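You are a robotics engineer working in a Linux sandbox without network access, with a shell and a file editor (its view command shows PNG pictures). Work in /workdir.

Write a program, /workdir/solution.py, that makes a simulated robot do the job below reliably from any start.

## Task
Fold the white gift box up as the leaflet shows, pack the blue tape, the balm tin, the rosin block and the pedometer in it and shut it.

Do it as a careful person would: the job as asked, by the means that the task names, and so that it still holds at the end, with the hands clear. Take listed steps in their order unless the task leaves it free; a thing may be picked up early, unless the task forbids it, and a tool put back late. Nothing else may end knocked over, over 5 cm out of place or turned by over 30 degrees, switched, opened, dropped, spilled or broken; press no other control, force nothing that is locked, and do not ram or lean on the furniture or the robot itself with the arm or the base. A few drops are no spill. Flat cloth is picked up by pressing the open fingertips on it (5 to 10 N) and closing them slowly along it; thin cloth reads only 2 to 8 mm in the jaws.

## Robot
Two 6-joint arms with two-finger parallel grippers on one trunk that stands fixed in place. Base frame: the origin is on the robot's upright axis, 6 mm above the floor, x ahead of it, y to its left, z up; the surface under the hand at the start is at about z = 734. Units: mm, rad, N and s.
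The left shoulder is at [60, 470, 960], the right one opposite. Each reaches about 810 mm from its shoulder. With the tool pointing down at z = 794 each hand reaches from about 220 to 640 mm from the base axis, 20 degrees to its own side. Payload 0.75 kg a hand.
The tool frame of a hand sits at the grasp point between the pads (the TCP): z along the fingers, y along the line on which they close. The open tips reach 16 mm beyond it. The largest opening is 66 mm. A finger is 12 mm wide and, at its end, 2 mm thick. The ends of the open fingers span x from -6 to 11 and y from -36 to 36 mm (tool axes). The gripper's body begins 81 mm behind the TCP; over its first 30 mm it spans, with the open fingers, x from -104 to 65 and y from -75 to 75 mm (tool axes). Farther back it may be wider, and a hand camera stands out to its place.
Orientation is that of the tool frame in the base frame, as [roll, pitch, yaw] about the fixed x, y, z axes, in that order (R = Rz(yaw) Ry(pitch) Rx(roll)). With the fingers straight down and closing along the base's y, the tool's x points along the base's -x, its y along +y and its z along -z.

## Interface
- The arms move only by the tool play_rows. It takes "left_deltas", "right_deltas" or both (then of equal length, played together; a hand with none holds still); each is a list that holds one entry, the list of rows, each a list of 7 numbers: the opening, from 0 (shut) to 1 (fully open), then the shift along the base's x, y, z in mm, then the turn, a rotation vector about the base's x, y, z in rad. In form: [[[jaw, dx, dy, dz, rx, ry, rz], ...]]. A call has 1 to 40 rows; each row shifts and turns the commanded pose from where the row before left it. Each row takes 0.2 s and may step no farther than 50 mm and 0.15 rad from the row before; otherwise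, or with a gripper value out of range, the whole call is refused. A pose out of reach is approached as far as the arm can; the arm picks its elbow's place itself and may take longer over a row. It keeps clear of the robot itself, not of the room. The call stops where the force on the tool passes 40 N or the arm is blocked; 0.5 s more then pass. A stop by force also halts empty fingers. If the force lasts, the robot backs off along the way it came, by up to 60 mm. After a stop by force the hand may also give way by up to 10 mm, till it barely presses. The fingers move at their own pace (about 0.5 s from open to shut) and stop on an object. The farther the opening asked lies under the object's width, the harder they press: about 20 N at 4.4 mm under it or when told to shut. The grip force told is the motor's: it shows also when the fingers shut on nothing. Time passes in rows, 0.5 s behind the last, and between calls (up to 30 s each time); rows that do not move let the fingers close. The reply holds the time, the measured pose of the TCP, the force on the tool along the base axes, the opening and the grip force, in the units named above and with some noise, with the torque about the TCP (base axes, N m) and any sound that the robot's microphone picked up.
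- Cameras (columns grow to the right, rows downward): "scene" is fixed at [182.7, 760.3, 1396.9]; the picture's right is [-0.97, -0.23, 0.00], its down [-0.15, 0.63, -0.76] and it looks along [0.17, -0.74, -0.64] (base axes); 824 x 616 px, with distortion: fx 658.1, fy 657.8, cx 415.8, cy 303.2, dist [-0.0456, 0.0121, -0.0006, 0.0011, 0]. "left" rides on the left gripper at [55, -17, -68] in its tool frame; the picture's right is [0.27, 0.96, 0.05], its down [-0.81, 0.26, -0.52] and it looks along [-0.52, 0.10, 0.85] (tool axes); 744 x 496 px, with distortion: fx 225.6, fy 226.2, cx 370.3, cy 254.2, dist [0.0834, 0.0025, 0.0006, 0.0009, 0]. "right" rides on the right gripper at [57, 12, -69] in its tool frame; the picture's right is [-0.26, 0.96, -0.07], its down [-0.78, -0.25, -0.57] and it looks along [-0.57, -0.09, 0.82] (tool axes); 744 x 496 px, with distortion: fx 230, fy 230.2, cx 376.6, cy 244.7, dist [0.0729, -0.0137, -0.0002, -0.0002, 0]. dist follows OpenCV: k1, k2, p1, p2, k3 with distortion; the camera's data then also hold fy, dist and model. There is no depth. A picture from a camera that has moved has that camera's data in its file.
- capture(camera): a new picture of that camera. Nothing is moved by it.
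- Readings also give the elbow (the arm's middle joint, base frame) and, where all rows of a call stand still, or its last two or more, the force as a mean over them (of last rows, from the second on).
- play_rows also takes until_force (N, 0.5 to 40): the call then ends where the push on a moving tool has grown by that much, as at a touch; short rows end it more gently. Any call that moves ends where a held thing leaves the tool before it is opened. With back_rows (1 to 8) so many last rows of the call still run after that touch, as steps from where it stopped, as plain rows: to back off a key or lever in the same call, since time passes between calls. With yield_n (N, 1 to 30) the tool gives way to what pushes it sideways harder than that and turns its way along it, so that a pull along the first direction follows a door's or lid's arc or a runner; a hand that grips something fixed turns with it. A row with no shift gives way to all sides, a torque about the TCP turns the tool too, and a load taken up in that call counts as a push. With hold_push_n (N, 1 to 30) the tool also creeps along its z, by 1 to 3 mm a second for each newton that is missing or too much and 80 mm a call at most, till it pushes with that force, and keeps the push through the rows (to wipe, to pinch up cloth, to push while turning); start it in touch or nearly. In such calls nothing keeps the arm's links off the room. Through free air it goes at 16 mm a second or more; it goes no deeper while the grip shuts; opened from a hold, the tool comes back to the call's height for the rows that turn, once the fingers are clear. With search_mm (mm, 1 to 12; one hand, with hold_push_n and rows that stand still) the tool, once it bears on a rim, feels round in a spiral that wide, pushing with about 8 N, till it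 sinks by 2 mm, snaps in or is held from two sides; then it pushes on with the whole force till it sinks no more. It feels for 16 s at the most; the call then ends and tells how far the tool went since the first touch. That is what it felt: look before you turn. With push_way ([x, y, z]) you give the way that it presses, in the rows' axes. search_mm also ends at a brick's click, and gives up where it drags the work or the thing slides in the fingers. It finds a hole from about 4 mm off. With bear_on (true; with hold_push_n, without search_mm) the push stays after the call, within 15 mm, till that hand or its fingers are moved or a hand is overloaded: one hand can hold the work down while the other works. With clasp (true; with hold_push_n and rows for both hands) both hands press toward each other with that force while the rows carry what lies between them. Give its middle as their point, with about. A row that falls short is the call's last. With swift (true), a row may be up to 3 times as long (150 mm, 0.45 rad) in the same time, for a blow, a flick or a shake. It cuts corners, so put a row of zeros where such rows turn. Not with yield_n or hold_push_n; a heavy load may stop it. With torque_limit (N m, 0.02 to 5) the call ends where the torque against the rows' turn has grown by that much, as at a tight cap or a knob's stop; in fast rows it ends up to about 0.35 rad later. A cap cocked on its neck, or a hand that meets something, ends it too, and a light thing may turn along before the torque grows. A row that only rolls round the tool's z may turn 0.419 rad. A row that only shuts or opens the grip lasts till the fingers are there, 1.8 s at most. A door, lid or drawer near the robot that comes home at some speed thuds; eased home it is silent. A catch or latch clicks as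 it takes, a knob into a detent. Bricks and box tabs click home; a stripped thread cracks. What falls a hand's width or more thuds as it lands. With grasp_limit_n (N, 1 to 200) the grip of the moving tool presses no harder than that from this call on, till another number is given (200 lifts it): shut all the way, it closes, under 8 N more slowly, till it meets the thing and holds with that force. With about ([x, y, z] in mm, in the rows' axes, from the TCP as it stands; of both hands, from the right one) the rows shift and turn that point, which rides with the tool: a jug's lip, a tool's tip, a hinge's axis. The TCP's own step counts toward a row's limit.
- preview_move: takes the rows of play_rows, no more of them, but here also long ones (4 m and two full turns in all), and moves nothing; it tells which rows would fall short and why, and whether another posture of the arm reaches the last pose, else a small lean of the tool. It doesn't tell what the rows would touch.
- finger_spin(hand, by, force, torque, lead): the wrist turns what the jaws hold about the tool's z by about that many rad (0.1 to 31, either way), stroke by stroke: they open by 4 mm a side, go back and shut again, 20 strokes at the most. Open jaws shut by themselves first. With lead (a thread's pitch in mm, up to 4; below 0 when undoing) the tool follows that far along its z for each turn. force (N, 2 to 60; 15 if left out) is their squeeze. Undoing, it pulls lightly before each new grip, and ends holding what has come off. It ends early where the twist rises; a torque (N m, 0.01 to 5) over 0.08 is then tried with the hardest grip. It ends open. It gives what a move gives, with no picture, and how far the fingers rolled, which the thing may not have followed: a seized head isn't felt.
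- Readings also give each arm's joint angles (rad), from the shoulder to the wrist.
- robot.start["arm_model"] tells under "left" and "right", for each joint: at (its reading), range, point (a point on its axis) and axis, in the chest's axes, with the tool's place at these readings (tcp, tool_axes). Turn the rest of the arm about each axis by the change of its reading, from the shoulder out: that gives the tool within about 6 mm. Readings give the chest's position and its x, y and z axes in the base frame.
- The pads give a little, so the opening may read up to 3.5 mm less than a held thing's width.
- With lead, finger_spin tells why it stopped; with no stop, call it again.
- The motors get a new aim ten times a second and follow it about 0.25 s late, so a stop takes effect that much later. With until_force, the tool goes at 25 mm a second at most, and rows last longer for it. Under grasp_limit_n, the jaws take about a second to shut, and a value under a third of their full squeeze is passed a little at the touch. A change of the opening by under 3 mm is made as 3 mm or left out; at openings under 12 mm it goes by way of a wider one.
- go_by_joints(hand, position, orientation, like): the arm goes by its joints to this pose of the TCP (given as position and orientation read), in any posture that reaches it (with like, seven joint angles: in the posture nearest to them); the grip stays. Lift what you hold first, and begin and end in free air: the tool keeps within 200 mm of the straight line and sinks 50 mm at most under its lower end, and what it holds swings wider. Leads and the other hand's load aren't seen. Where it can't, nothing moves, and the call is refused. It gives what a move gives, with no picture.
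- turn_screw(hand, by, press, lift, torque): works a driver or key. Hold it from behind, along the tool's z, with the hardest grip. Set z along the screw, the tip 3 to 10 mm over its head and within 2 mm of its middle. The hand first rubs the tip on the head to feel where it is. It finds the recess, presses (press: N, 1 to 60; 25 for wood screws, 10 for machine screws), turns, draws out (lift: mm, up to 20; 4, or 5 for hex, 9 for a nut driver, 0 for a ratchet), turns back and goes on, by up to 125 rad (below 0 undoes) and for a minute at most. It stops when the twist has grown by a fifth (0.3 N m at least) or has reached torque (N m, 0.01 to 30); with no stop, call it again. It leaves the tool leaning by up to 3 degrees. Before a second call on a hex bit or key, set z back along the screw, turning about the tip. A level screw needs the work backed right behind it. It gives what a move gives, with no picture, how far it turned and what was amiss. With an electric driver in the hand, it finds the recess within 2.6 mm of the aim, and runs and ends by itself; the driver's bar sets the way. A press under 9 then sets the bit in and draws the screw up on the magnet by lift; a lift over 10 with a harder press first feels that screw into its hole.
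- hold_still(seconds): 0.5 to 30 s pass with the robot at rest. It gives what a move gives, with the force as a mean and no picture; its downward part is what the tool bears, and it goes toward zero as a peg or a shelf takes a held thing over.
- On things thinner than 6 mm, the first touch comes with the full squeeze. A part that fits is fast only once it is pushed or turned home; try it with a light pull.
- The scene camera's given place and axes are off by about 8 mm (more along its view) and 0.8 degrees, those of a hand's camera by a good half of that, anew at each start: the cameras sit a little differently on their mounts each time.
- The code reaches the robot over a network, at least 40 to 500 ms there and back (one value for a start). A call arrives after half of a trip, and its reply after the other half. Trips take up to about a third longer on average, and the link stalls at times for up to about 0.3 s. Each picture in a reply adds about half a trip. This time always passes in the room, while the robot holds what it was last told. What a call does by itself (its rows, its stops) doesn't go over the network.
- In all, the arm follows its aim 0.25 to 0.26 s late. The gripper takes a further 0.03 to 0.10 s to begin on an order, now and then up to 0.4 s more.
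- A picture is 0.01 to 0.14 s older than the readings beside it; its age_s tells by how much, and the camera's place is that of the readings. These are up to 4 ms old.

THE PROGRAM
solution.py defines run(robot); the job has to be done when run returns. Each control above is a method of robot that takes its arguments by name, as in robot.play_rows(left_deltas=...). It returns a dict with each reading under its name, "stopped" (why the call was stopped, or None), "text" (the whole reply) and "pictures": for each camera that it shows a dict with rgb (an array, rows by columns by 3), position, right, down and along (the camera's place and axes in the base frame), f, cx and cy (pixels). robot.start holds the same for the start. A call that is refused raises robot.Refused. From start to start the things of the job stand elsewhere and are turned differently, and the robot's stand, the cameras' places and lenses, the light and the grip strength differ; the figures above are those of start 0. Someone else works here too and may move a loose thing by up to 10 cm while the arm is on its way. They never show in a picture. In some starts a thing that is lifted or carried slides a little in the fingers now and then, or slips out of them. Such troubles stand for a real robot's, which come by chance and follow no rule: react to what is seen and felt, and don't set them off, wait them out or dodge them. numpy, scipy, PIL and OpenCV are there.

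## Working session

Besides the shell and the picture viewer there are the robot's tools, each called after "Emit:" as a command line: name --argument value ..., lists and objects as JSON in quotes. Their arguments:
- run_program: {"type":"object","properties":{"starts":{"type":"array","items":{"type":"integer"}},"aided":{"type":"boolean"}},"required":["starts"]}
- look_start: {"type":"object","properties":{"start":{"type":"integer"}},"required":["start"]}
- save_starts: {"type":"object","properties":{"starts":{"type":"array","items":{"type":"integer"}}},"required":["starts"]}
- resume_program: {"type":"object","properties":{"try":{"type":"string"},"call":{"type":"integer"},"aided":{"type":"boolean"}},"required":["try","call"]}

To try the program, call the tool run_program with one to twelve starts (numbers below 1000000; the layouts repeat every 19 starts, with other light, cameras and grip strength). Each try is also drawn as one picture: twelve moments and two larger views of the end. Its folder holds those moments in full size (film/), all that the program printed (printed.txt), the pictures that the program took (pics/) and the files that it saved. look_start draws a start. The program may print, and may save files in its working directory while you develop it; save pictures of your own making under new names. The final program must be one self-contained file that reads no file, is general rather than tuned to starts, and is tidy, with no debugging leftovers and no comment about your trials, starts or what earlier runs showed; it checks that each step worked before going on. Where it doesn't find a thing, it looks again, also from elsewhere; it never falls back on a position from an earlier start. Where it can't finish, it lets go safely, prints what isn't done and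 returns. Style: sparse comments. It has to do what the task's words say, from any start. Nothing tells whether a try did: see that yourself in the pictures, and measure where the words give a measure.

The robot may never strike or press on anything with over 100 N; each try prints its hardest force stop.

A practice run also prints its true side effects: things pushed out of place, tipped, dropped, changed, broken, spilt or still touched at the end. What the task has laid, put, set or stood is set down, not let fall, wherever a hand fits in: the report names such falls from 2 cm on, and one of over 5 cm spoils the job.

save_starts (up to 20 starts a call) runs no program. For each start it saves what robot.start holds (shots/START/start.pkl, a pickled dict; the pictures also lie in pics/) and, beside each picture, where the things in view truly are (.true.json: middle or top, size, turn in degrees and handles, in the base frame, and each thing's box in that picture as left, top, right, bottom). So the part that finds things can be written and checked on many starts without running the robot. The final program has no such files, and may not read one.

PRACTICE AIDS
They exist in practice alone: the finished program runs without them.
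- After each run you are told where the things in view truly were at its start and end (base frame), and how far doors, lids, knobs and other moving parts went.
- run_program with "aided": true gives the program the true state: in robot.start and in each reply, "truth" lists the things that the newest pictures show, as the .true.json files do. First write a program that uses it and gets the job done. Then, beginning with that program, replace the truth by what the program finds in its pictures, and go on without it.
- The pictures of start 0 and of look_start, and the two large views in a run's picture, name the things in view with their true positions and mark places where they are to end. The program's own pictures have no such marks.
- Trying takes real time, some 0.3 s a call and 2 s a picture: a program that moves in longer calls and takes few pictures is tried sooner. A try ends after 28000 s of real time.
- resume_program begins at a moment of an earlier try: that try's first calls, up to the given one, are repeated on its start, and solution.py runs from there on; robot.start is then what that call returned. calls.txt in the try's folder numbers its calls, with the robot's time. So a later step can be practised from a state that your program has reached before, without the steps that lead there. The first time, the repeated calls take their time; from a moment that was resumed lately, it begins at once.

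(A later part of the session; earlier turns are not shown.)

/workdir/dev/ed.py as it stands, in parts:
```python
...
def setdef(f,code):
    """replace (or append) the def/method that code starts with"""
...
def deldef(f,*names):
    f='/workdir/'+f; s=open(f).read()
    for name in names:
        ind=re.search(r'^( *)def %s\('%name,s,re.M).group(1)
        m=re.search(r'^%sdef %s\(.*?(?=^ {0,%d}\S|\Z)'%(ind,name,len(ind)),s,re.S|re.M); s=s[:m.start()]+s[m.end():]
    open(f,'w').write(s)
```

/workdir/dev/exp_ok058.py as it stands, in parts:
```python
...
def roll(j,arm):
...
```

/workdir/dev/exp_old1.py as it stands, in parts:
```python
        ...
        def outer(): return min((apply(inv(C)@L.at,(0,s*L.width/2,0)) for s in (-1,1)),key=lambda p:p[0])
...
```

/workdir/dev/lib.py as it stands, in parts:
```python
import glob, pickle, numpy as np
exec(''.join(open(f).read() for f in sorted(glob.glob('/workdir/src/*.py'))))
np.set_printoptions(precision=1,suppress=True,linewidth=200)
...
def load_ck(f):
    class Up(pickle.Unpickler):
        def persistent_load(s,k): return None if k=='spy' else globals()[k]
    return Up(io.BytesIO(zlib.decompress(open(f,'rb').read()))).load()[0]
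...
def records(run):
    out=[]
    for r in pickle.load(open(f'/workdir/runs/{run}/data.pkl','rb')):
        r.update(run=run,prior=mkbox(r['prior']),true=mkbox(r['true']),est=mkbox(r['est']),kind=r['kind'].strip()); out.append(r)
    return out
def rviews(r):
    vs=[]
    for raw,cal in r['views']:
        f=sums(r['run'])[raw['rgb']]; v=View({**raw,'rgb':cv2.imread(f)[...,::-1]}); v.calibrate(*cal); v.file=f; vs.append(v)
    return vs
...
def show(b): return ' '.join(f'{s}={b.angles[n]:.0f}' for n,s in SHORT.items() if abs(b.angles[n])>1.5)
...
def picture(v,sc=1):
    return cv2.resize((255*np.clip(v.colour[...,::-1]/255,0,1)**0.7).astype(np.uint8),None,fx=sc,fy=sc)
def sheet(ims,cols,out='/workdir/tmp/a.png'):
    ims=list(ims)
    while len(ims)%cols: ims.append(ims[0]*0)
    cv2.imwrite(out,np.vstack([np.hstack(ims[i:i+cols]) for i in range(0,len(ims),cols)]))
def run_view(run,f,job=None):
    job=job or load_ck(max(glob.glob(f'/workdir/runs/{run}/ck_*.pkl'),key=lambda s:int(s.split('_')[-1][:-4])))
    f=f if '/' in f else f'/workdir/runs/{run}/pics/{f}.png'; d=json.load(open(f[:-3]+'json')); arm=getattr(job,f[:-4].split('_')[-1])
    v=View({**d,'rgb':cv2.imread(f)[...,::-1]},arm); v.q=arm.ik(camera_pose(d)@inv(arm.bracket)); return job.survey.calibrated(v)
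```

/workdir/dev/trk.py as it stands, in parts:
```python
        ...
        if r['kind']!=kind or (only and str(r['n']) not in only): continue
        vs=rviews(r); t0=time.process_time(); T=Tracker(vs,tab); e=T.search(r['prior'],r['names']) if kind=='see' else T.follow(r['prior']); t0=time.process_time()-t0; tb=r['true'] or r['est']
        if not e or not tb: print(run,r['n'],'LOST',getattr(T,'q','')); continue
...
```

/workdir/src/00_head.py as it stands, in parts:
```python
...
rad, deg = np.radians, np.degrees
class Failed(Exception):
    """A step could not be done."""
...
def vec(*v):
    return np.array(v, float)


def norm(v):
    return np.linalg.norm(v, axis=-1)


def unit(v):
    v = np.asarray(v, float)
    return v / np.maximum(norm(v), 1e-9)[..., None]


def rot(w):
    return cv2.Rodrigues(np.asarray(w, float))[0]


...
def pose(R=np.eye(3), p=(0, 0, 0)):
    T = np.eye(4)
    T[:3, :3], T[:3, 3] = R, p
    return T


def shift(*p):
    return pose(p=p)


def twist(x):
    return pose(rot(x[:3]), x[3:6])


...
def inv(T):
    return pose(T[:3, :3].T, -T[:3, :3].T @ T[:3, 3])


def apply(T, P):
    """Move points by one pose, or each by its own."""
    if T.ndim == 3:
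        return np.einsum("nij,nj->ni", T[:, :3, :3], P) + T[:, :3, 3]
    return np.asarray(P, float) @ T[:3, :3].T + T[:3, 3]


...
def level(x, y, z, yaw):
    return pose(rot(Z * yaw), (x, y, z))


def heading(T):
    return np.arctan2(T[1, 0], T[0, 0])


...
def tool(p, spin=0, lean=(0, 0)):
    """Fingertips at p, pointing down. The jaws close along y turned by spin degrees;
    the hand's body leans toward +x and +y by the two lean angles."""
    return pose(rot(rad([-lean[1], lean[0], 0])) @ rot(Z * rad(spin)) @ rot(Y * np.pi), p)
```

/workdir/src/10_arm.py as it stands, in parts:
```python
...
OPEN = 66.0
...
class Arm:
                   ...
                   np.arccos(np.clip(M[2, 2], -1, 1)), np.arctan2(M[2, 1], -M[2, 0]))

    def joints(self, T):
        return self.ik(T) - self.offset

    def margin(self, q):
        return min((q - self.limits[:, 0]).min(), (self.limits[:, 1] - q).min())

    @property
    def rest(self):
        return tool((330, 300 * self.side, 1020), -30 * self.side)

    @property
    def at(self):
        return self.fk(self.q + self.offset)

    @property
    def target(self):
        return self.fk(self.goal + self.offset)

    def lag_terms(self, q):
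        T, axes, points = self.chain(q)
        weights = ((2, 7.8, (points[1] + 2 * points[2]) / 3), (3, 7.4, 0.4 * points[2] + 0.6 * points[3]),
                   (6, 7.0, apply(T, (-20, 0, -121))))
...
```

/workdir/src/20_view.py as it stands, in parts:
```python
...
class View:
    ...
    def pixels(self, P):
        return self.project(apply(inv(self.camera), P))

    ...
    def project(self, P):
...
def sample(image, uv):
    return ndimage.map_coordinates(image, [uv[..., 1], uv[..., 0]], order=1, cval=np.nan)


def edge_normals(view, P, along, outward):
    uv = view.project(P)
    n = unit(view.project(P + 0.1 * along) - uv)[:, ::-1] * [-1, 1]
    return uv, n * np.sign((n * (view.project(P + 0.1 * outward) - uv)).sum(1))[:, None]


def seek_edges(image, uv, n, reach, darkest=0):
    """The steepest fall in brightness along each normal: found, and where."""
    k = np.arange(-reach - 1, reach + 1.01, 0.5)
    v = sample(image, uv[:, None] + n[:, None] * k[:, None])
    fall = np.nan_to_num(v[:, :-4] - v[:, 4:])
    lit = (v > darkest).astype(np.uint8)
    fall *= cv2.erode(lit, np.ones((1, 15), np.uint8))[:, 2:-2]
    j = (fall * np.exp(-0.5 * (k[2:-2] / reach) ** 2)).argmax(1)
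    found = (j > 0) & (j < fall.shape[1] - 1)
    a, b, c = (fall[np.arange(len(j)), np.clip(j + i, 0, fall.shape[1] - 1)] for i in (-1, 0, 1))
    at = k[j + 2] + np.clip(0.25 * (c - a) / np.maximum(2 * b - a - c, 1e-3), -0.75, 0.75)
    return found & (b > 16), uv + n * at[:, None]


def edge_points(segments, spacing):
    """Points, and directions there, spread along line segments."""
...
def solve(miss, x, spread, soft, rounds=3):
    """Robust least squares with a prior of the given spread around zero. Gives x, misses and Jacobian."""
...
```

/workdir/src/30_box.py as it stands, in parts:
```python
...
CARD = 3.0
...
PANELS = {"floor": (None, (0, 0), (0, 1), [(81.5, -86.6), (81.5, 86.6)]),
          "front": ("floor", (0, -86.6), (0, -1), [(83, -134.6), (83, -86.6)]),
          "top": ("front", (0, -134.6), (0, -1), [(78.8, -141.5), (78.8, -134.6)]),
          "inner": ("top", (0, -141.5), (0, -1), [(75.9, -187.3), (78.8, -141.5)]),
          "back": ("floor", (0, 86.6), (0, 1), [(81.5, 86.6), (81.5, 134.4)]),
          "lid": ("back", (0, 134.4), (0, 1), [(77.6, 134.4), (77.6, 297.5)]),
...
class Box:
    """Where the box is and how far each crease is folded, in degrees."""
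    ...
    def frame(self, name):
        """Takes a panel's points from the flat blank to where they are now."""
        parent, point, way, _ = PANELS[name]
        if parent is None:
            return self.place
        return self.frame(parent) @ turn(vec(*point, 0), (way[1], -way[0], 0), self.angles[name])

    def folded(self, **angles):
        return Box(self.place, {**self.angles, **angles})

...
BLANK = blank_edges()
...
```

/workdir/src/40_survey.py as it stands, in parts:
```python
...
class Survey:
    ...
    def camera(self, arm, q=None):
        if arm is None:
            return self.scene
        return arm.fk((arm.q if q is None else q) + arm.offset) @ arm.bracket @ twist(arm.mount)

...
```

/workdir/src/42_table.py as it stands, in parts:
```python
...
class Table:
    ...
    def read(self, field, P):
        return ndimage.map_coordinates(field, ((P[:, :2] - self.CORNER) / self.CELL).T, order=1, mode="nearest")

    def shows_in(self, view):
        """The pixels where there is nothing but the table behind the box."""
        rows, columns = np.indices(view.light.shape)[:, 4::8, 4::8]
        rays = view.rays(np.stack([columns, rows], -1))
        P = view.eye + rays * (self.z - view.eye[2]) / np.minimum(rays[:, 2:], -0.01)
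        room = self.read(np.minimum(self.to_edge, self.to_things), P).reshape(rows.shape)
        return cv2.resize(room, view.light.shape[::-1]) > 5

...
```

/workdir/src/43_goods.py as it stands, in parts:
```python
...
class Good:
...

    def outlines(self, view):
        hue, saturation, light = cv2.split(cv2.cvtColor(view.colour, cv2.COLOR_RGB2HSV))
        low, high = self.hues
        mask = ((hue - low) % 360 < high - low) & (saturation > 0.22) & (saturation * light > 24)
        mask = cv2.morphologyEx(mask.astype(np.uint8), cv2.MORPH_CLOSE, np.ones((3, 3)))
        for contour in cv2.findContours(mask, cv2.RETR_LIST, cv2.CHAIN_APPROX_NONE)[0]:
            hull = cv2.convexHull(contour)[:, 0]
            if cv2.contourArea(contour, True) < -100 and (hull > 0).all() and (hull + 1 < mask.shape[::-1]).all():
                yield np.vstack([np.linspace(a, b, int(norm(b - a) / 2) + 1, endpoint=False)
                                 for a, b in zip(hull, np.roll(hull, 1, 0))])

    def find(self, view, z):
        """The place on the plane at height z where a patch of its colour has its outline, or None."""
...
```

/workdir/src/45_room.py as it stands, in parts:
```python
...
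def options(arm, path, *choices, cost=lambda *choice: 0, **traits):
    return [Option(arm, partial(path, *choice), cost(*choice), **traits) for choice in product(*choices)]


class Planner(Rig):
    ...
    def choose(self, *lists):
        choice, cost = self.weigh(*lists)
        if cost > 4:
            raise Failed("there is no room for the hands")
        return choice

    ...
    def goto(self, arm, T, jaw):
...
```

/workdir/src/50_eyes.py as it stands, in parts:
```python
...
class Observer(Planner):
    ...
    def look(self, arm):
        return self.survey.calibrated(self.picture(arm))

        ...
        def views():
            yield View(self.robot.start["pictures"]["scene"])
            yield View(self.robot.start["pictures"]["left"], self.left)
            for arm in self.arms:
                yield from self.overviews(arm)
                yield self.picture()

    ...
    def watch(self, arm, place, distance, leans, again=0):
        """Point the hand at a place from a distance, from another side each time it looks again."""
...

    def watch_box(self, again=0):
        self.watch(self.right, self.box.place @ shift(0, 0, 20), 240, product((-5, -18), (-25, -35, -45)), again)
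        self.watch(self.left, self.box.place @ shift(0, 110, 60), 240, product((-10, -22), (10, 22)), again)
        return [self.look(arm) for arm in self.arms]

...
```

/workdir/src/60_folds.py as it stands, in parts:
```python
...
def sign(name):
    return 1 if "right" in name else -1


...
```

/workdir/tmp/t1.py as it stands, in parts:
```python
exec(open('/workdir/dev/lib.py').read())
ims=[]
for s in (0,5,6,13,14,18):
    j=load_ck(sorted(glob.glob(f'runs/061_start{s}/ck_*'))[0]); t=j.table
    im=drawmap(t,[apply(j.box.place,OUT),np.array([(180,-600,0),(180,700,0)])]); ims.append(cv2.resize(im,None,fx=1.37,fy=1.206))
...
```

View /workdir/tmp/a.png

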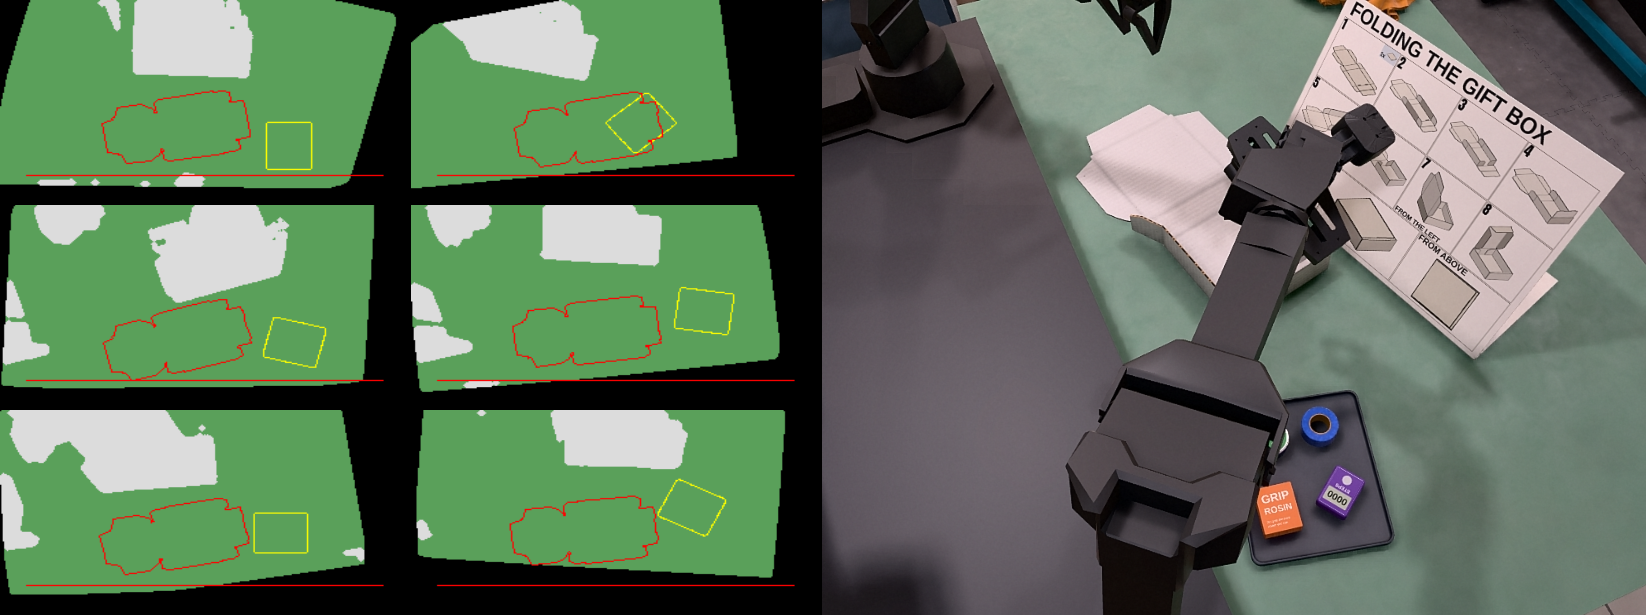

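```bash
cd /workdir && sed -n '/#59 see/,/#124 see/p' runs/061_start14/log.txt | cut -c1-150 | grep -v "glance\|=====" | grep -E "l\(.* r\(|see" | tail -22; sed -n '/#148 see/,/#193 see/p' runs/061_start0/log.txt | cut -c1-150
```

```text
#69         l(-3,161,1.3)e(-3,1,-0)w0F(4,1,-9)17 r(-36,-108,12.9)e(-1,-0,-1)w0F(-0,2,-0)15
#70         l(-3,161,1.3)e(-3,1,-0)w0F(4,1,-9)16 r(-37,-107,4.1)e(-2,1,1)w0F(2,-0,-10)14
#71         l(31,164,1.4)e(-2,-2,-0)w0F(9,4,-9)19 r(-90,-78,3.8)e(-4,-4,0)w0F(2,7,-15)17
#72         l(34,165,2.4)e(1,-2,1)w0F(2,0,-3)8 r(-91,-78,3.7)e(-4,-4,0)w0F(2,7,-15)15
#73         l(33,164,62.9)e(-0,-3,1)w0F(4,1,-3)9 r(-91,-78,3.7)e(-5,-4,0)w0F(2,7,-15)15
#81 see (400,87,16)  0.0s
#89         l(-1,222,1.2)e(-1,2,-0)w0F(0,-0,-9)22 r(-39,-109,13.3)e(1,1,2)w0F(0,1,-2)9
#90         l(-1,222,1.2)e(-1,2,-0)w0F(0,-0,-9)20 r(-39,-109,13.1)e(1,1,2)w0F(-1,-0,-0)5
#91         l(-1,222,1.2)e(-1,2,-0)w0F(0,-0,-9)21 r(-40,-109,12.6)e(0,1,1)w0F(-0,0,-1)3
#92         l(-1,222,1.2)e(-1,2,-0)w0F(0,-0,-9)21 r(-41,-109,1.1)e(-1,1,-0)w0F(1,-1,-9)13
#93         l(15,223,1.3)e(-1,-2,-0)w0F(5,2,-9)20 r(-73,-99,1.2)e(-1,-4,-0)w0F(-2,4,-11)21
#94         l(17,223,3.1)e(1,-3,2)w0F(4,3,-4)11 r(-73,-98,1.3)e(-1,-4,-0)w0F(-2,4,-11)19
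#95         l(18,223,63.0)e(2,-3,2)w0F(3,2,-3)10 r(-73,-98,1.2)e(-1,-4,-0)w0F(-2,4,-11)18
#103 see (394,89,12)  0.0s
#110         l(-1,221,1.5)e(-1,1,-0)w0F(1,1,-8)18 r(-41,-111,14.2)e(-1,-1,3)w0F(-1,-1,-0)7
#111         l(-1,221,1.5)e(-1,1,-0)w0F(1,1,-8)18 r(-42,-109,11.6)e(-2,1,0)w0F(1,-1,0)21
#112         l(-1,221,1.5)e(-1,1,-0)w0F(1,1,-8)18 r(-40,-111,11.5)e(0,-1,0)w0F(-0,-0,0)11
#113         l(-1,221,1.5)e(-1,1,-0)w0F(1,1,-8)19 r(-36,-110,1.2)e(4,-0,-0)w0F(-1,0,-8)13
#114         l(-0,222,1.4)e(-3,-1,-0)w0F(6,7,-9)17 r(-58,-106,1.0)e(1,-3,-0)w0F(-2,3,-10)15
#115         l(2,221,2.2)e(-0,-2,1)w0F(1,2,-1)7 r(-60,-105,1.0)e(-1,-1,-0)w0F(-2,2,-10)13
#116         l(2,221,63.9)e(-1,-2,2)w0F(2,1,-4)10 r(-60,-105,1.0)e(-1,-1,-0)w0F(-2,2,-10)13
#124 see (391,92,11)  0.0s
#148 see (389,84,9)  0.0s
#148 ===== start_side cost 0.53 | l j1 0.05 room 56 [90,0] | r j1 0.26 room 30 [(-89,0),0,(20,0)] | apart 36
#150   glance (389,84,9)  0.0s
#151         r(-89,4,13.9)e(-3,-0,0)w0F(3,0,-1)17
#152         r(-86,5,13.8)e(-0,-0,0)w0F(-0,-0,-0)15
#153         r(-88,2,3.9)e(-3,-3,0)w0F(3,4,-22)24
#154         r(-89,1,3.9)e(-3,-3,0)w0F(3,4,-23)25
#155   glance (388,79,9)  0.0s
#156         l(101,1,9.2)e(-0,1,-1)w66F(0,0,1)27 r(-87,5,3.9)e(-3,-3,0)w0F(3,4,-23)25
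#157         l(102,-0,1.1)e(1,-0,-1)w65F(-2,0,-2)25 r(-87,5,3.7)e(-3,-4,0)w0F(3,5,-23)24
#158         l(100,1,1.1)e(-0,1,-0)w59F(-5,0,-2)9 r(-87,5,3.8)e(-3,-4,0)w0F(3,5,-23)25
#159         l(100,2,1.1)e(-1,2,-0)w58F(-5,-0,-3)8 r(-87,5,3.8)e(-3,-4,0)w0F(3,5,-24)26
#160         l(69,0,95.5)e(-22,0,29)w39F(4,-2,-16)26 r(-88,4,3.9)e(-4,-5,0)w0F(4,6,-24)26
#161         l(84,-2,67.8)e(-7,-2,1)w29F(-0,1,0)26 r(-88,4,3.9)e(-5,-5,0)w0F(4,6,-25)26
#162         l(100,-1,66.5)e(2,-1,-0)w66F(0,-1,-1)23 r(-88,4,3.9)e(-5,-5,0)w0F(4,6,-25)26
#163         l(101,-0,103.5)e(2,-0,-3)w66F(1,-1,1)12 r(-88,4,3.9)e(-5,-5,0)w0F(4,6,-25)26
#165         r(-84,8,60.4)e(-0,-1,-3)w0F(-0,-0,2)8
#170 see (384,75,10) Ls=5 0.0s
#170 ===== start_side cost 0.55 | l j1 0.05 room 61 [90,0] | r j1 0.30 room 25 [(-89,0),0,(20,0)] | apart 35
#172   glance (384,75,10) Ls=5 0.0s
#173         r(-86,6,14.6)e(0,1,1)w0F(-1,-1,0)5
#174         r(-88,5,12.8)e(-2,1,-1)w0F(2,-2,0)9
#175         r(-87,4,12.8)e(-1,-0,-1)w0F(1,-1,0)5
#176         r(-89,1,4.1)e(-3,-3,1)w0F(4,4,-24)24
#177         r(-89,1,4.2)e(-3,-4,1)w0F(4,5,-24)26
#178   glance (382,70,10) Ls=2 0.0s
#179         l(101,1,10.5)e(0,0,1)w66F(1,0,-1)27 r(-86,5,4.2)e(-3,-4,1)w0F(4,6,-25)26
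#180         l(102,-0,1.3)e(1,-0,-1)w66F(-1,0,-3)23 r(-86,5,4.1)e(-3,-4,1)w0F(5,6,-25)24
#181         l(102,2,1.1)e(1,2,-0)w55F(-6,-1,-3)20 r(-87,5,4.0)e(-4,-4,0)w0F(5,6,-25)27
#182         l(103,5,0.8)e(2,5,-1)w48F(-7,-2,-2)22 r(-88,4,3.9)e(-5,-5,0)w0F(6,7,-26)28
#183         l(81,6,104.2)e(-9,6,37)w32F(-2,-6,-21)32 r(-89,4,3.7)e(-6,-5,0)w0F(7,7,-26)29
#184         l(90,1,70.5)e(-1,1,4)w31F(-3,-3,-2)23 r(-89,4,3.7)e(-6,-5,0)w0F(7,7,-26)28
#185         l(98,-0,66.7)e(-0,-0,-0)w66F(-0,1,1)29 r(-89,4,3.7)e(-6,-5,0)w0F(7,7,-26)27
#186         l(99,-1,104.6)e(1,-1,-2)w66F(-0,-0,1)7 r(-89,4,3.7)e(-6,-5,0)w0F(7,7,-26)28
#188         r(-82,7,60.9)e(1,-2,-3)w0F(-2,-0,2)8
#193 see (378,69,12) Ls=12 0.0s
```

```bash
cd /workdir && cat > src/44_track.py <<'E'


# ---------------------------------------------------------------- tracking the box

def panel_edges():
    """Points around every panel, the ways along and out of it there, its number, and which lie on cut edges."""
    outlines = [np.insert(np.array(panel[3], float), 2, 0, 1) for panel in PANELS.values()]
    parts = [edge_points(zip(outline, np.roll(outline, -1, 0)), 4) for outline in outlines]
    P, along = map(np.vstack, zip(*parts))
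    number = np.repeat(np.arange(len(parts)), [len(points) for points, _ in parts])
    return P, along, np.cross(along, Z), number, cKDTree(BLANK[0]).query(P)[0] < 2.5


*EDGES, PANEL_OF, CUT = panel_edges()
Match = namedtuple("Match", "camera cut found points normals pixels expected")


def edge_frames(box):
    return np.array([box.frame(name) for name in PANELS])[PANEL_OF]


def render(view, frames):
    """The box's mask, its outline's points on the panels, and which cut edges face the camera."""
    P, _, outward = EDGES
    rays = unit(P + np.einsum("nji,nj->ni", frames[:, :3, :3], frames[:, :3, 3] - view.eye))
    facing = -(rays * outward).sum(1)
    outline = P + np.outer(np.sign(facing * rays[:, 2]), Z * CARD / 2)
    uv, mask = np.int32(view.pixels(apply(frames, outline)) * 8), np.zeros(view.light.shape, np.uint8)
    for number in range(len(PANELS)):
        cv2.fillPoly(mask, [uv[PANEL_OF == number]], 1, shift=3)
    return mask, outline, CUT & (facing > 0.3)


class Tracker:
    """Fits the folding box to pictures, by its outline against the table and by the brown of its cut edges."""

    def __init__(self, views, table, prior, names=()):
        self.views, self.prior, self.names = views, prior, names
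        for view in views:
            warmth = cv2.GaussianBlur((view.colour[..., 0] - view.colour[..., 2]) / (view.light + 40), (0, 0), 0.8)
            view.brown = cv2.morphologyEx(warmth, cv2.MORPH_TOPHAT, np.ones((9, 9))) * (view.light > 50) * 30
            view.lines = cv2.GaussianBlur(np.clip(view.brown - 0.5, 0, 1), (0, 0), 1)
            view.card = (view.white & table.shows_in(view)).astype(np.float32) - view.table

    def score(self, box):
        frames = edge_frames(box)
        total = -sum(min(abs(box.angles[name] - self.prior.angles[name]) * 3, 80) for name in PANELS)
        for view in self.views:
            mask, _, brown = render(view, frames)
            uv = view.pixels(apply(frames[brown], EDGES[0][brown]))
            uv = uv[np.unique(np.round(uv / 2) @ (1, 1j), return_index=True)[1]]
            total += cv2.mean(view.card, mask)[0] * cv2.countNonZero(mask) + 15 * np.nansum(sample(view.lines, uv))
        return total

    def climb(self, box, steps):
        moves = np.vstack([np.zeros(3), np.eye(3), -np.eye(3)])
        for step in steps:
            box = max((Box(box.place @ level(x, y, 0, yaw / 200), box.angles) for x, y, yaw in step * moves), key=self.score)
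        return box

    def sweep(self, box):
        """Try each named crease at all its angles, and the lid's two creases together."""
        trials = [[{"top": t, name: t} if name == "inner" else {name: t} for t in range(-24 * ("ear" in name or name == "flap"), 112, 3)]
                  for name in self.names if name != "top"]
        if "lid" in self.names:
            trials.insert(0, [{"back": back, "lid": lid} for back, lid in product(range(0, 91, 10), repeat=2)])
        for changes in trials:
            box = max((box.folded(**change) for change in [{}, *changes]), key=self.score)
        return box

    def search(self):
        for steps in ((8, 8, 4, 4, 4, 2, 2, 2), np.repeat((32, 16, 8, 4, 2), 5)):
            box = self.prior
            for _ in range(2):
                box = self.sweep(self.climb(box, steps))
            if box := self.refine(box, (6, 4, 3), 150, 0.8):
                return box

    def follow(self):
        return self.refine(self.prior, (16, 10, 6, 4, 3), 0, 0.5)

    def matches(self, camera, frames, reach):
        view = self.views[camera]
        mask, outline, brown = render(view, frames)
        M, k = inv(view.camera) @ frames, np.arange(-reach - 1, reach + 1.01, 0.5)
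        for cut, P in enumerate((outline, EDGES[0])):
            uv, n = edge_normals(view, apply(M, P), *(apply(M, P + way) - apply(M, P) for way in EDGES[1:]))
            line = uv[:, None] + n[:, None] * k[:, None]
            if cut:
                shows, strength = brown, sample(view.brown, line)[:, 2:-2]
            else:
                green, beyond = sample(view.green, line), sample(view.card, line[:, 2:-2] + 2.5 * n[:, None])
                strength = (green[:, 4:] - green[:, :-4]) * (green[:, :-4] < 0.6) * (beyond < -0.5) * 5
                shows = (sample(mask, uv + 2.5 * n) == 0) & (sample(view.light, line).min(1) > 45) & (abs(beyond[:, -1]) > 0.5)
            found, at, best = peaks(np.nan_to_num(strength), k[2:-2])
            found &= shows & (best > 1)
            yield Match(camera, cut, found, P[found], n[found], (uv + n * at[:, None])[found], shows.sum())

    def refine(self, box, reaches, least, share):
        """Fit the place and the angles. None unless so many outline points, and such a share of them, agree."""
        def posed(x):
            return Box(box.place @ level(*x[:2], 0, x[2]), {name: box.angles[name] + d for name, d in zip(PANELS, x[3:])})

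        def misses(x):
            frames, flaws = edge_frames(posed(x)), x[3 + len(PANELS):].reshape(-1, 7)
            for match in matches:
                view, flaw = self.views[match.camera], flaws[match.camera]
                uv = view.project(apply(twist(flaw) @ inv(view.camera) @ frames[match.found], match.points))
                yield ((uv - match.pixels) * match.normals).sum(1) + flaw[6] * (not match.cut)

        spread = np.r_[3, 3, 0.012, [2 if name in self.names else 0.5 for name in PANELS],
                       np.tile([0.0004] * 3 + [0.1] * 4, len(self.views))]
        x = np.zeros(len(spread))
        for reach in reaches:
            matches = [m for camera in range(len(self.views)) for m in self.matches(camera, edge_frames(posed(x)), reach)]
            x, *_ = solve(lambda x: np.concatenate(list(misses(x))), x, spread, max(reach / 5, 0.8), 2)
        agree, expected = np.sum([((abs(r) < 1.5).sum(), m.expected) for r, m in zip(misses(x), matches) if not m.cut], 0)
        self.q = agree, expected
        return posed(x) if agree >= max(least, share * (expected - 20)) else None
E
dev/p <<'E'
setdef('src/20_view.py','''def seek_edges(image, uv, n, reach, darkest=0):
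    """The steepest fall in brightness along each normal: found, and where."""
    k = np.arange(-reach - 1, reach + 1.01, 0.5)
    v = sample(image, uv[:, None] + n[:, None] * k[:, None])
    lit = cv2.erode((v > darkest).astype(np.uint8), np.ones((1, 15), np.uint8))[:, 2:-2]
    found, at, fall = peaks(np.nan_to_num(v[:, :-4] - v[:, 4:]) * lit, k[2:-2])
    return found & (fall > 16), uv + n * at[:, None]
''')
sub('src/20_view.py','def seek_edges(','''def peaks(rows, k):
    """The peak of each row over the offsets k, favouring the middle: whether there is one, where, and its height."""
    j = (rows * np.exp(-0.5 * (k / k[-1]) ** 2)).argmax(1)
    a, b, c = (rows[np.arange(len(j)), np.clip(j + i, 0, len(k) - 1)] for i in (-1, 0, 1))
    return (j > 0) & (j < len(k) - 1), k[j] + np.clip(0.25 * (c - a) / np.maximum(2 * b - a - c, 1e-3), -0.75, 0.75), b


def seek_edges(''')
sub('src/10_arm.py','''    @property
    def at(self):''','''    @property
    def gaze(self):
        """The middle of the camera's free view, between the fingertips and the picture's top, in tool-like axes."""
        _, y, z = inv(self.bracket)[:3, 3]
        return self.bracket @ pose(rot(X * (0.78 - np.arctan2(y, z)) / 2) @ rot(Z * -np.pi / 2))

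    @property
    def at(self):''')
setdef('src/50_eyes.py','''    def watch(self, arm, place, distance, leans, spin=0, again=0):
        """Point the hand's camera at a place from a distance, turned another way each time it looks again."""
        def path(spin, lean):
            T = pose(rot(rad([-lean[1], lean[0], 0])) @ place[:3, :3], place[:3, 3]) @ tool((0, 0, 0), spin)
            return [(T @ shift(0, 0, -distance - 20 * again) @ inv(arm.gaze), OPEN)]

        spin += (0, 150, -60, -150)[again] * arm.side
        option, = self.choose(options(arm, path, spin + vec(0, -20, 20, -45, 45), leans, upright=0,
                                      cost=lambda turned, lean: ((turned - spin) / 70) ** 2 + norm(vec(*lean) - leans[0]) / 80))
        self.goto(arm, *option.stops[0])

    def observe(self, names=()):
        """See where the box is and how far the named creases are folded."""
        for again in range(3):
            place = self.box.place
            with suppress(Failed):
                self.watch(self.right, place @ shift(0, 20, 20), 340, [*product((-18, -5), (-35, -25, -45))], 0, again)
                self.watch(self.left, place @ shift(0, 70, 50), 320, [*product((15, 0), (22, 10, 34))], 180, again)
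            if box := Tracker([self.look(arm) for arm in self.arms], self.table, self.box, names).search():
                self.box = box
                return
        raise Failed("the box was lost from sight")

    def glance(self, arm):
        """Follow a small shift of the box."""
        if not (box := Tracker([self.look(arm)], self.table, self.box).follow()):
            raise Failed("the box has moved")
        self.box = box

    def views_of(self, place):
        for again in range(4):
            with suppress(Failed):
                self.watch(self.right, place, 290, [*product((-10, 0, -25), (0, -15, -30))], 0, again)
                yield self.look(self.right)
''')
deldef('src/50_eyes.py','watch_box','track','follow')
sub('dev/trk.py',"T=Tracker(vs,tab); e=T.search(r['prior'],r['names']) if kind=='see' else T.follow(r['prior'])","T=Tracker(vs,tab,r['prior'],r['names']); e=T.search() if kind=='see' else T.follow()")
setdef('src/43_goods.py','''    def outlines(self, view):
        hue, saturation, light = cv2.split(cv2.cvtColor(view.colour, cv2.COLOR_RGB2HSV))
        low, high = self.hues
        for least in (0.22, 0.4, 0.65):
            mask = ((hue - low) % 360 < high - low) & (saturation > least) & (saturation * light > 24)
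            mask = cv2.morphologyEx(mask.astype(np.uint8), cv2.MORPH_CLOSE, np.ones((3, 3)))
            for contour in cv2.findContours(mask, cv2.RETR_LIST, cv2.CHAIN_APPROX_NONE)[0]:
                hull = cv2.convexHull(contour)[:, 0]
                if cv2.contourArea(contour, True) < -100 and (hull > 0).all() and (hull + 1 < mask.shape[::-1]).all():
                    yield np.vstack([np.linspace(a, b, int(norm(b - a) / 2) + 1, endpoint=False)
                                     for a, b in zip(hull, np.roll(hull, 1, 0))])
''')
E
(python3 dev/trk.py see 3.6 061_start5 061_start6 > tmp/o1.txt & python3 dev/trk.py see 2.5 061_start13 061_start0 > tmp/o2.txt; wait; cat tmp/o1.txt tmp/o2.txt); python3 dev/trk.py glance 4 061_start{0,5,6,13,14,18}
```

```text
5 182 [ 0.6 -0.9 -0. ] Ls0+26 441 490
5 203 [ 0.7 -1.1  0.2] Ls8+9 421 472
5 227 [ 0.8 -0.8  0. ] Ls19+37 445 487
5 248 [ 1.  -1.2  0.1] Lb-23+24 491 545
5 268 [ 0.7 -0.6  0.2] Rb-10+10 412 469
5 399 [ 0.7 -1.2  0.1] Lf90-8 462 492
061_start5 737 LOST (np.int64(234), np.int64(414))
061_start5 742 LOST (np.int64(27), np.int64(297))
061_start5 747 LOST (np.int64(53), np.int64(311))
061_start5 752 LOST (np.int64(74), np.int64(331))
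5 778 [ 1.1 -0.7  0.1] B88-73 flap72+18 460 503
061_start5 783 LOST (np.int64(19), np.int64(193))
5 810 [ 0.8 -1.1  0.1] B88-72 flap72+18 464 508
6 167 [2.4 0.5 0.2] Ls0+21 456 514
6 189 [2.3 0.6 0.3] Ls10+9 429 490
6 231 [2.6 0.3 0.4] Lb-24+24 500 553
6 251 [2.6 0.5 0.3] Rb-13+14 480 540
061_start6 335 LOST (np.int64(339), np.int64(563))
6 361 [2.7 1.  0.3] Rf90-8 497 577
6 430 [3.3 1.2 0.3] B-3+7 418 481
58 mean [ 1.4 -0.3  0.2  0.9] sd [1.  1.  0.1 0.3]
13 185 [0.1 0.4 0. ] Ls0+30 430 472
13 207 [-0.1  0.   0. ] Ls10+13 425 460
13 228 [-0.4  0.2  0.1] Ls21+6 425 468
13 250 [0.1 0.1 0. ] Lb-17+18 434 469
13 270 [-0.3  0.6  0. ] Rb-9+9 394 442
13 393 [-0.6  0.2  0.1] Lf90-5 416 427
13 493 [-0.1  0.6  0.1] flap-10+9 397 421
0 148 [ 1.5 -0.9  0.1] Ls0+6 530 609
0 170 [ 0.7 -0.8  0.1] Ls5+9 504 562
0 233 [ 1.2 -1.2  0.2] Lb-22+23 613 763
0 254 [ 1.  -1.5  0.1] Rb-12+12 638 737
0 718 [ 1.7 -1.2  0.3] B88-33 flap59+31 548 653
0 723 [ 1.6 -1.5  0.2] B88-35 Lw89-8 Rw88-54 flap59+27 608 663
0 728 [ 1.5 -1.2  0.2] B88-35 Lw89-7 Rw88-54 flap59+27 665 733
0 754 [ 1.5 -1.7  0.4] B88-62 lid58-10 flap73+12 728 843
061_start0 759 LOST (np.int64(430), np.int64(787))
0 785 [ 1.1 -1.6  0.3] B88-60 lid57-12 flap73+12 727 841
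66 mean [ 0.7 -0.5  0.1  1. ] sd [0.7 0.9 0.1 0.3]
0 178 [ 3.7 -9.   0.3]  103 143
061_start0 429 LOST (np.int64(40), np.int64(155))
061_start5 442 LOST (np.int64(25), np.int64(137))
5 754 [-4.  -0.6 -0.1]  49 65
6 337 [ 4.5  1.1 -0.9]  112 207
061_start6 436 LOST (np.int64(43), np.int64(125))
061_start13 436 LOST (np.int64(9), np.int64(101))
165 mean [ 1.1 -0.   0.1  0.2] sd [1.4 1.4 0.2 0. ]
```

```bash
cd /workdir && cat > dev/trv.py <<'E'
exec(open('/workdir/dev/lib.py').read().replace("exec(''.join(open(f).read() for","exec(''.join(open(f).read().replace('found &= shows & (best > 1)','found &= shows & (best > 1); view.dbg=getattr(view,\"dbg\",{}); view.dbg[cut]=(uv,shows,found,at); view.mask=mask') for"))
import sys
ims=[]
for run in sys.argv[2:]:
    run,*only=run.split(':'); tab=load_ck(glob.glob(f'/workdir/runs/{run}/ck_*')[0]).table
    for r in records(run):
        if str(r['n']) not in only: continue
        vs=rviews(r); T=Tracker(vs,tab,r['prior'],r['names']); e=T.search() if r['kind']=='see' else T.follow(); print(r['n'],e and show(e),'| true',r['true'] and show(r['true']),*T.q)
        for v in vs:
            im=picture(v)
            for cut,(uv,shows,found,at) in v.dbg.items():
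                for p,f,a in zip(uv[shows],found[shows],at[shows]): cv2.circle(im,np.int32(p.round()),1,((0,0,255),(255,0,255))[cut] if not f or abs(a)>1.5 else ((255,0,0),(0,200,0))[cut],-1)
            ims.append(im[:400,50:700])
sheet(ims,int(sys.argv[1]))
E
python3 dev/trv.py 2 061_start0:178:429:254
```

```text
178 Ls=2 | true Ls=2 103 143
254 Ls=89 Rs=86 Lf=-22 Rf=-12 Lb=-22 | true Ls=89 Rs=86 Lf=-22 Rf=-12 Lb=-22 Rb=-12 638 737
429 None | true Ls=90 Rs=90 Lf=90 Rf=90 Lb=88 Rb=-12 F=89 T=93 I=86 40 155
```

View /workdir/tmp/a.png

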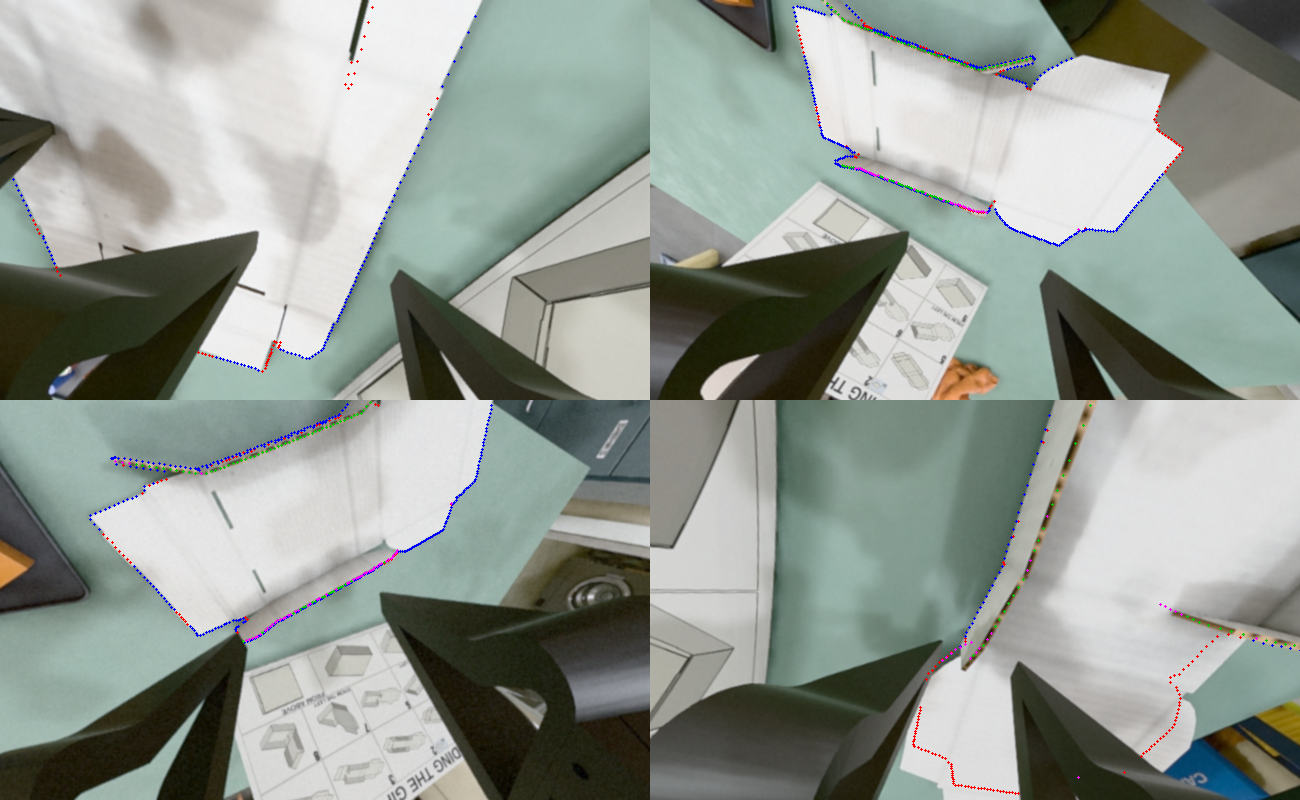

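```bash
cd /workdir && cat > tmp/t3.py <<'E'
exec(open('/workdir/dev/lib.py').read().replace("exec(''.join(open(f).read() for","exec(''.join(open(f).read().replace('3, 3, 0.012,','K[0],K[0],K[0]*0.004,').replace('[0.0004] * 3 + [0.1] * 4','[K[1]*.004] * 3 + [K[1]] * 3+[.1]').replace('else 0.5 for','else K[2] for') for"))
import sys
Ks=[(3,.1,.5),(1,.1,.5),(.6,.1,.5),(1,.3,.5),(1,.2,.2),(.6,.15,.25)]; res={k:[] for k in Ks}
for s in (0,5,6,13):
    run=f'061_start{s}'; tab=load_ck(glob.glob(f'/workdir/runs/{run}/ck_*')[0]).table; E={k:[] for k in Ks}
    for r in records(run):
        if r['kind']!='glance' or r['n']<140 or r['n']>715: continue
        T=Tracker(rviews(r),tab,r['prior'])
        for K in Ks:
            e=T.follow(); tb=r['true']
            if e: E[K].append(np.r_[apply(inv(tb.place),e.place[:3,3])[:2],deg(heading(e.place)-heading(tb.place))])
    for k in Ks: res[k]+=list(np.array(E[k])-np.median(E[k],0))
for k in Ks: a=np.array(res[k]); print(k,len(a),(a.std(0)*10).round(1),abs(a).max(0))
E
time python3 tmp/t3.py
```

```text
(3, 0.1, 0.5) 143 [ 9.2 12.6  1.9] [2.8 8.3 1.3]
(1, 0.1, 0.5) 143 [8.4 9.2 1.6] [2.7 2.8 0.8]
(0.6, 0.1, 0.5) 143 [7.7 9.8 1.3] [2.8 5.6 0.6]
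(1, 0.3, 0.5) 143 [7.1 7.8 1.4] [2.4 2.6 0.7]
(1, 0.2, 0.2) 143 [7.6 9.4 1.5] [2.7 5.1 0.7]
(0.6, 0.15, 0.25) 143 [ 7.2 10.1  1.2] [2.7 6.6 0.5]
real	2m40.397s
user	2m38.947s
sys	0m0.238s
```

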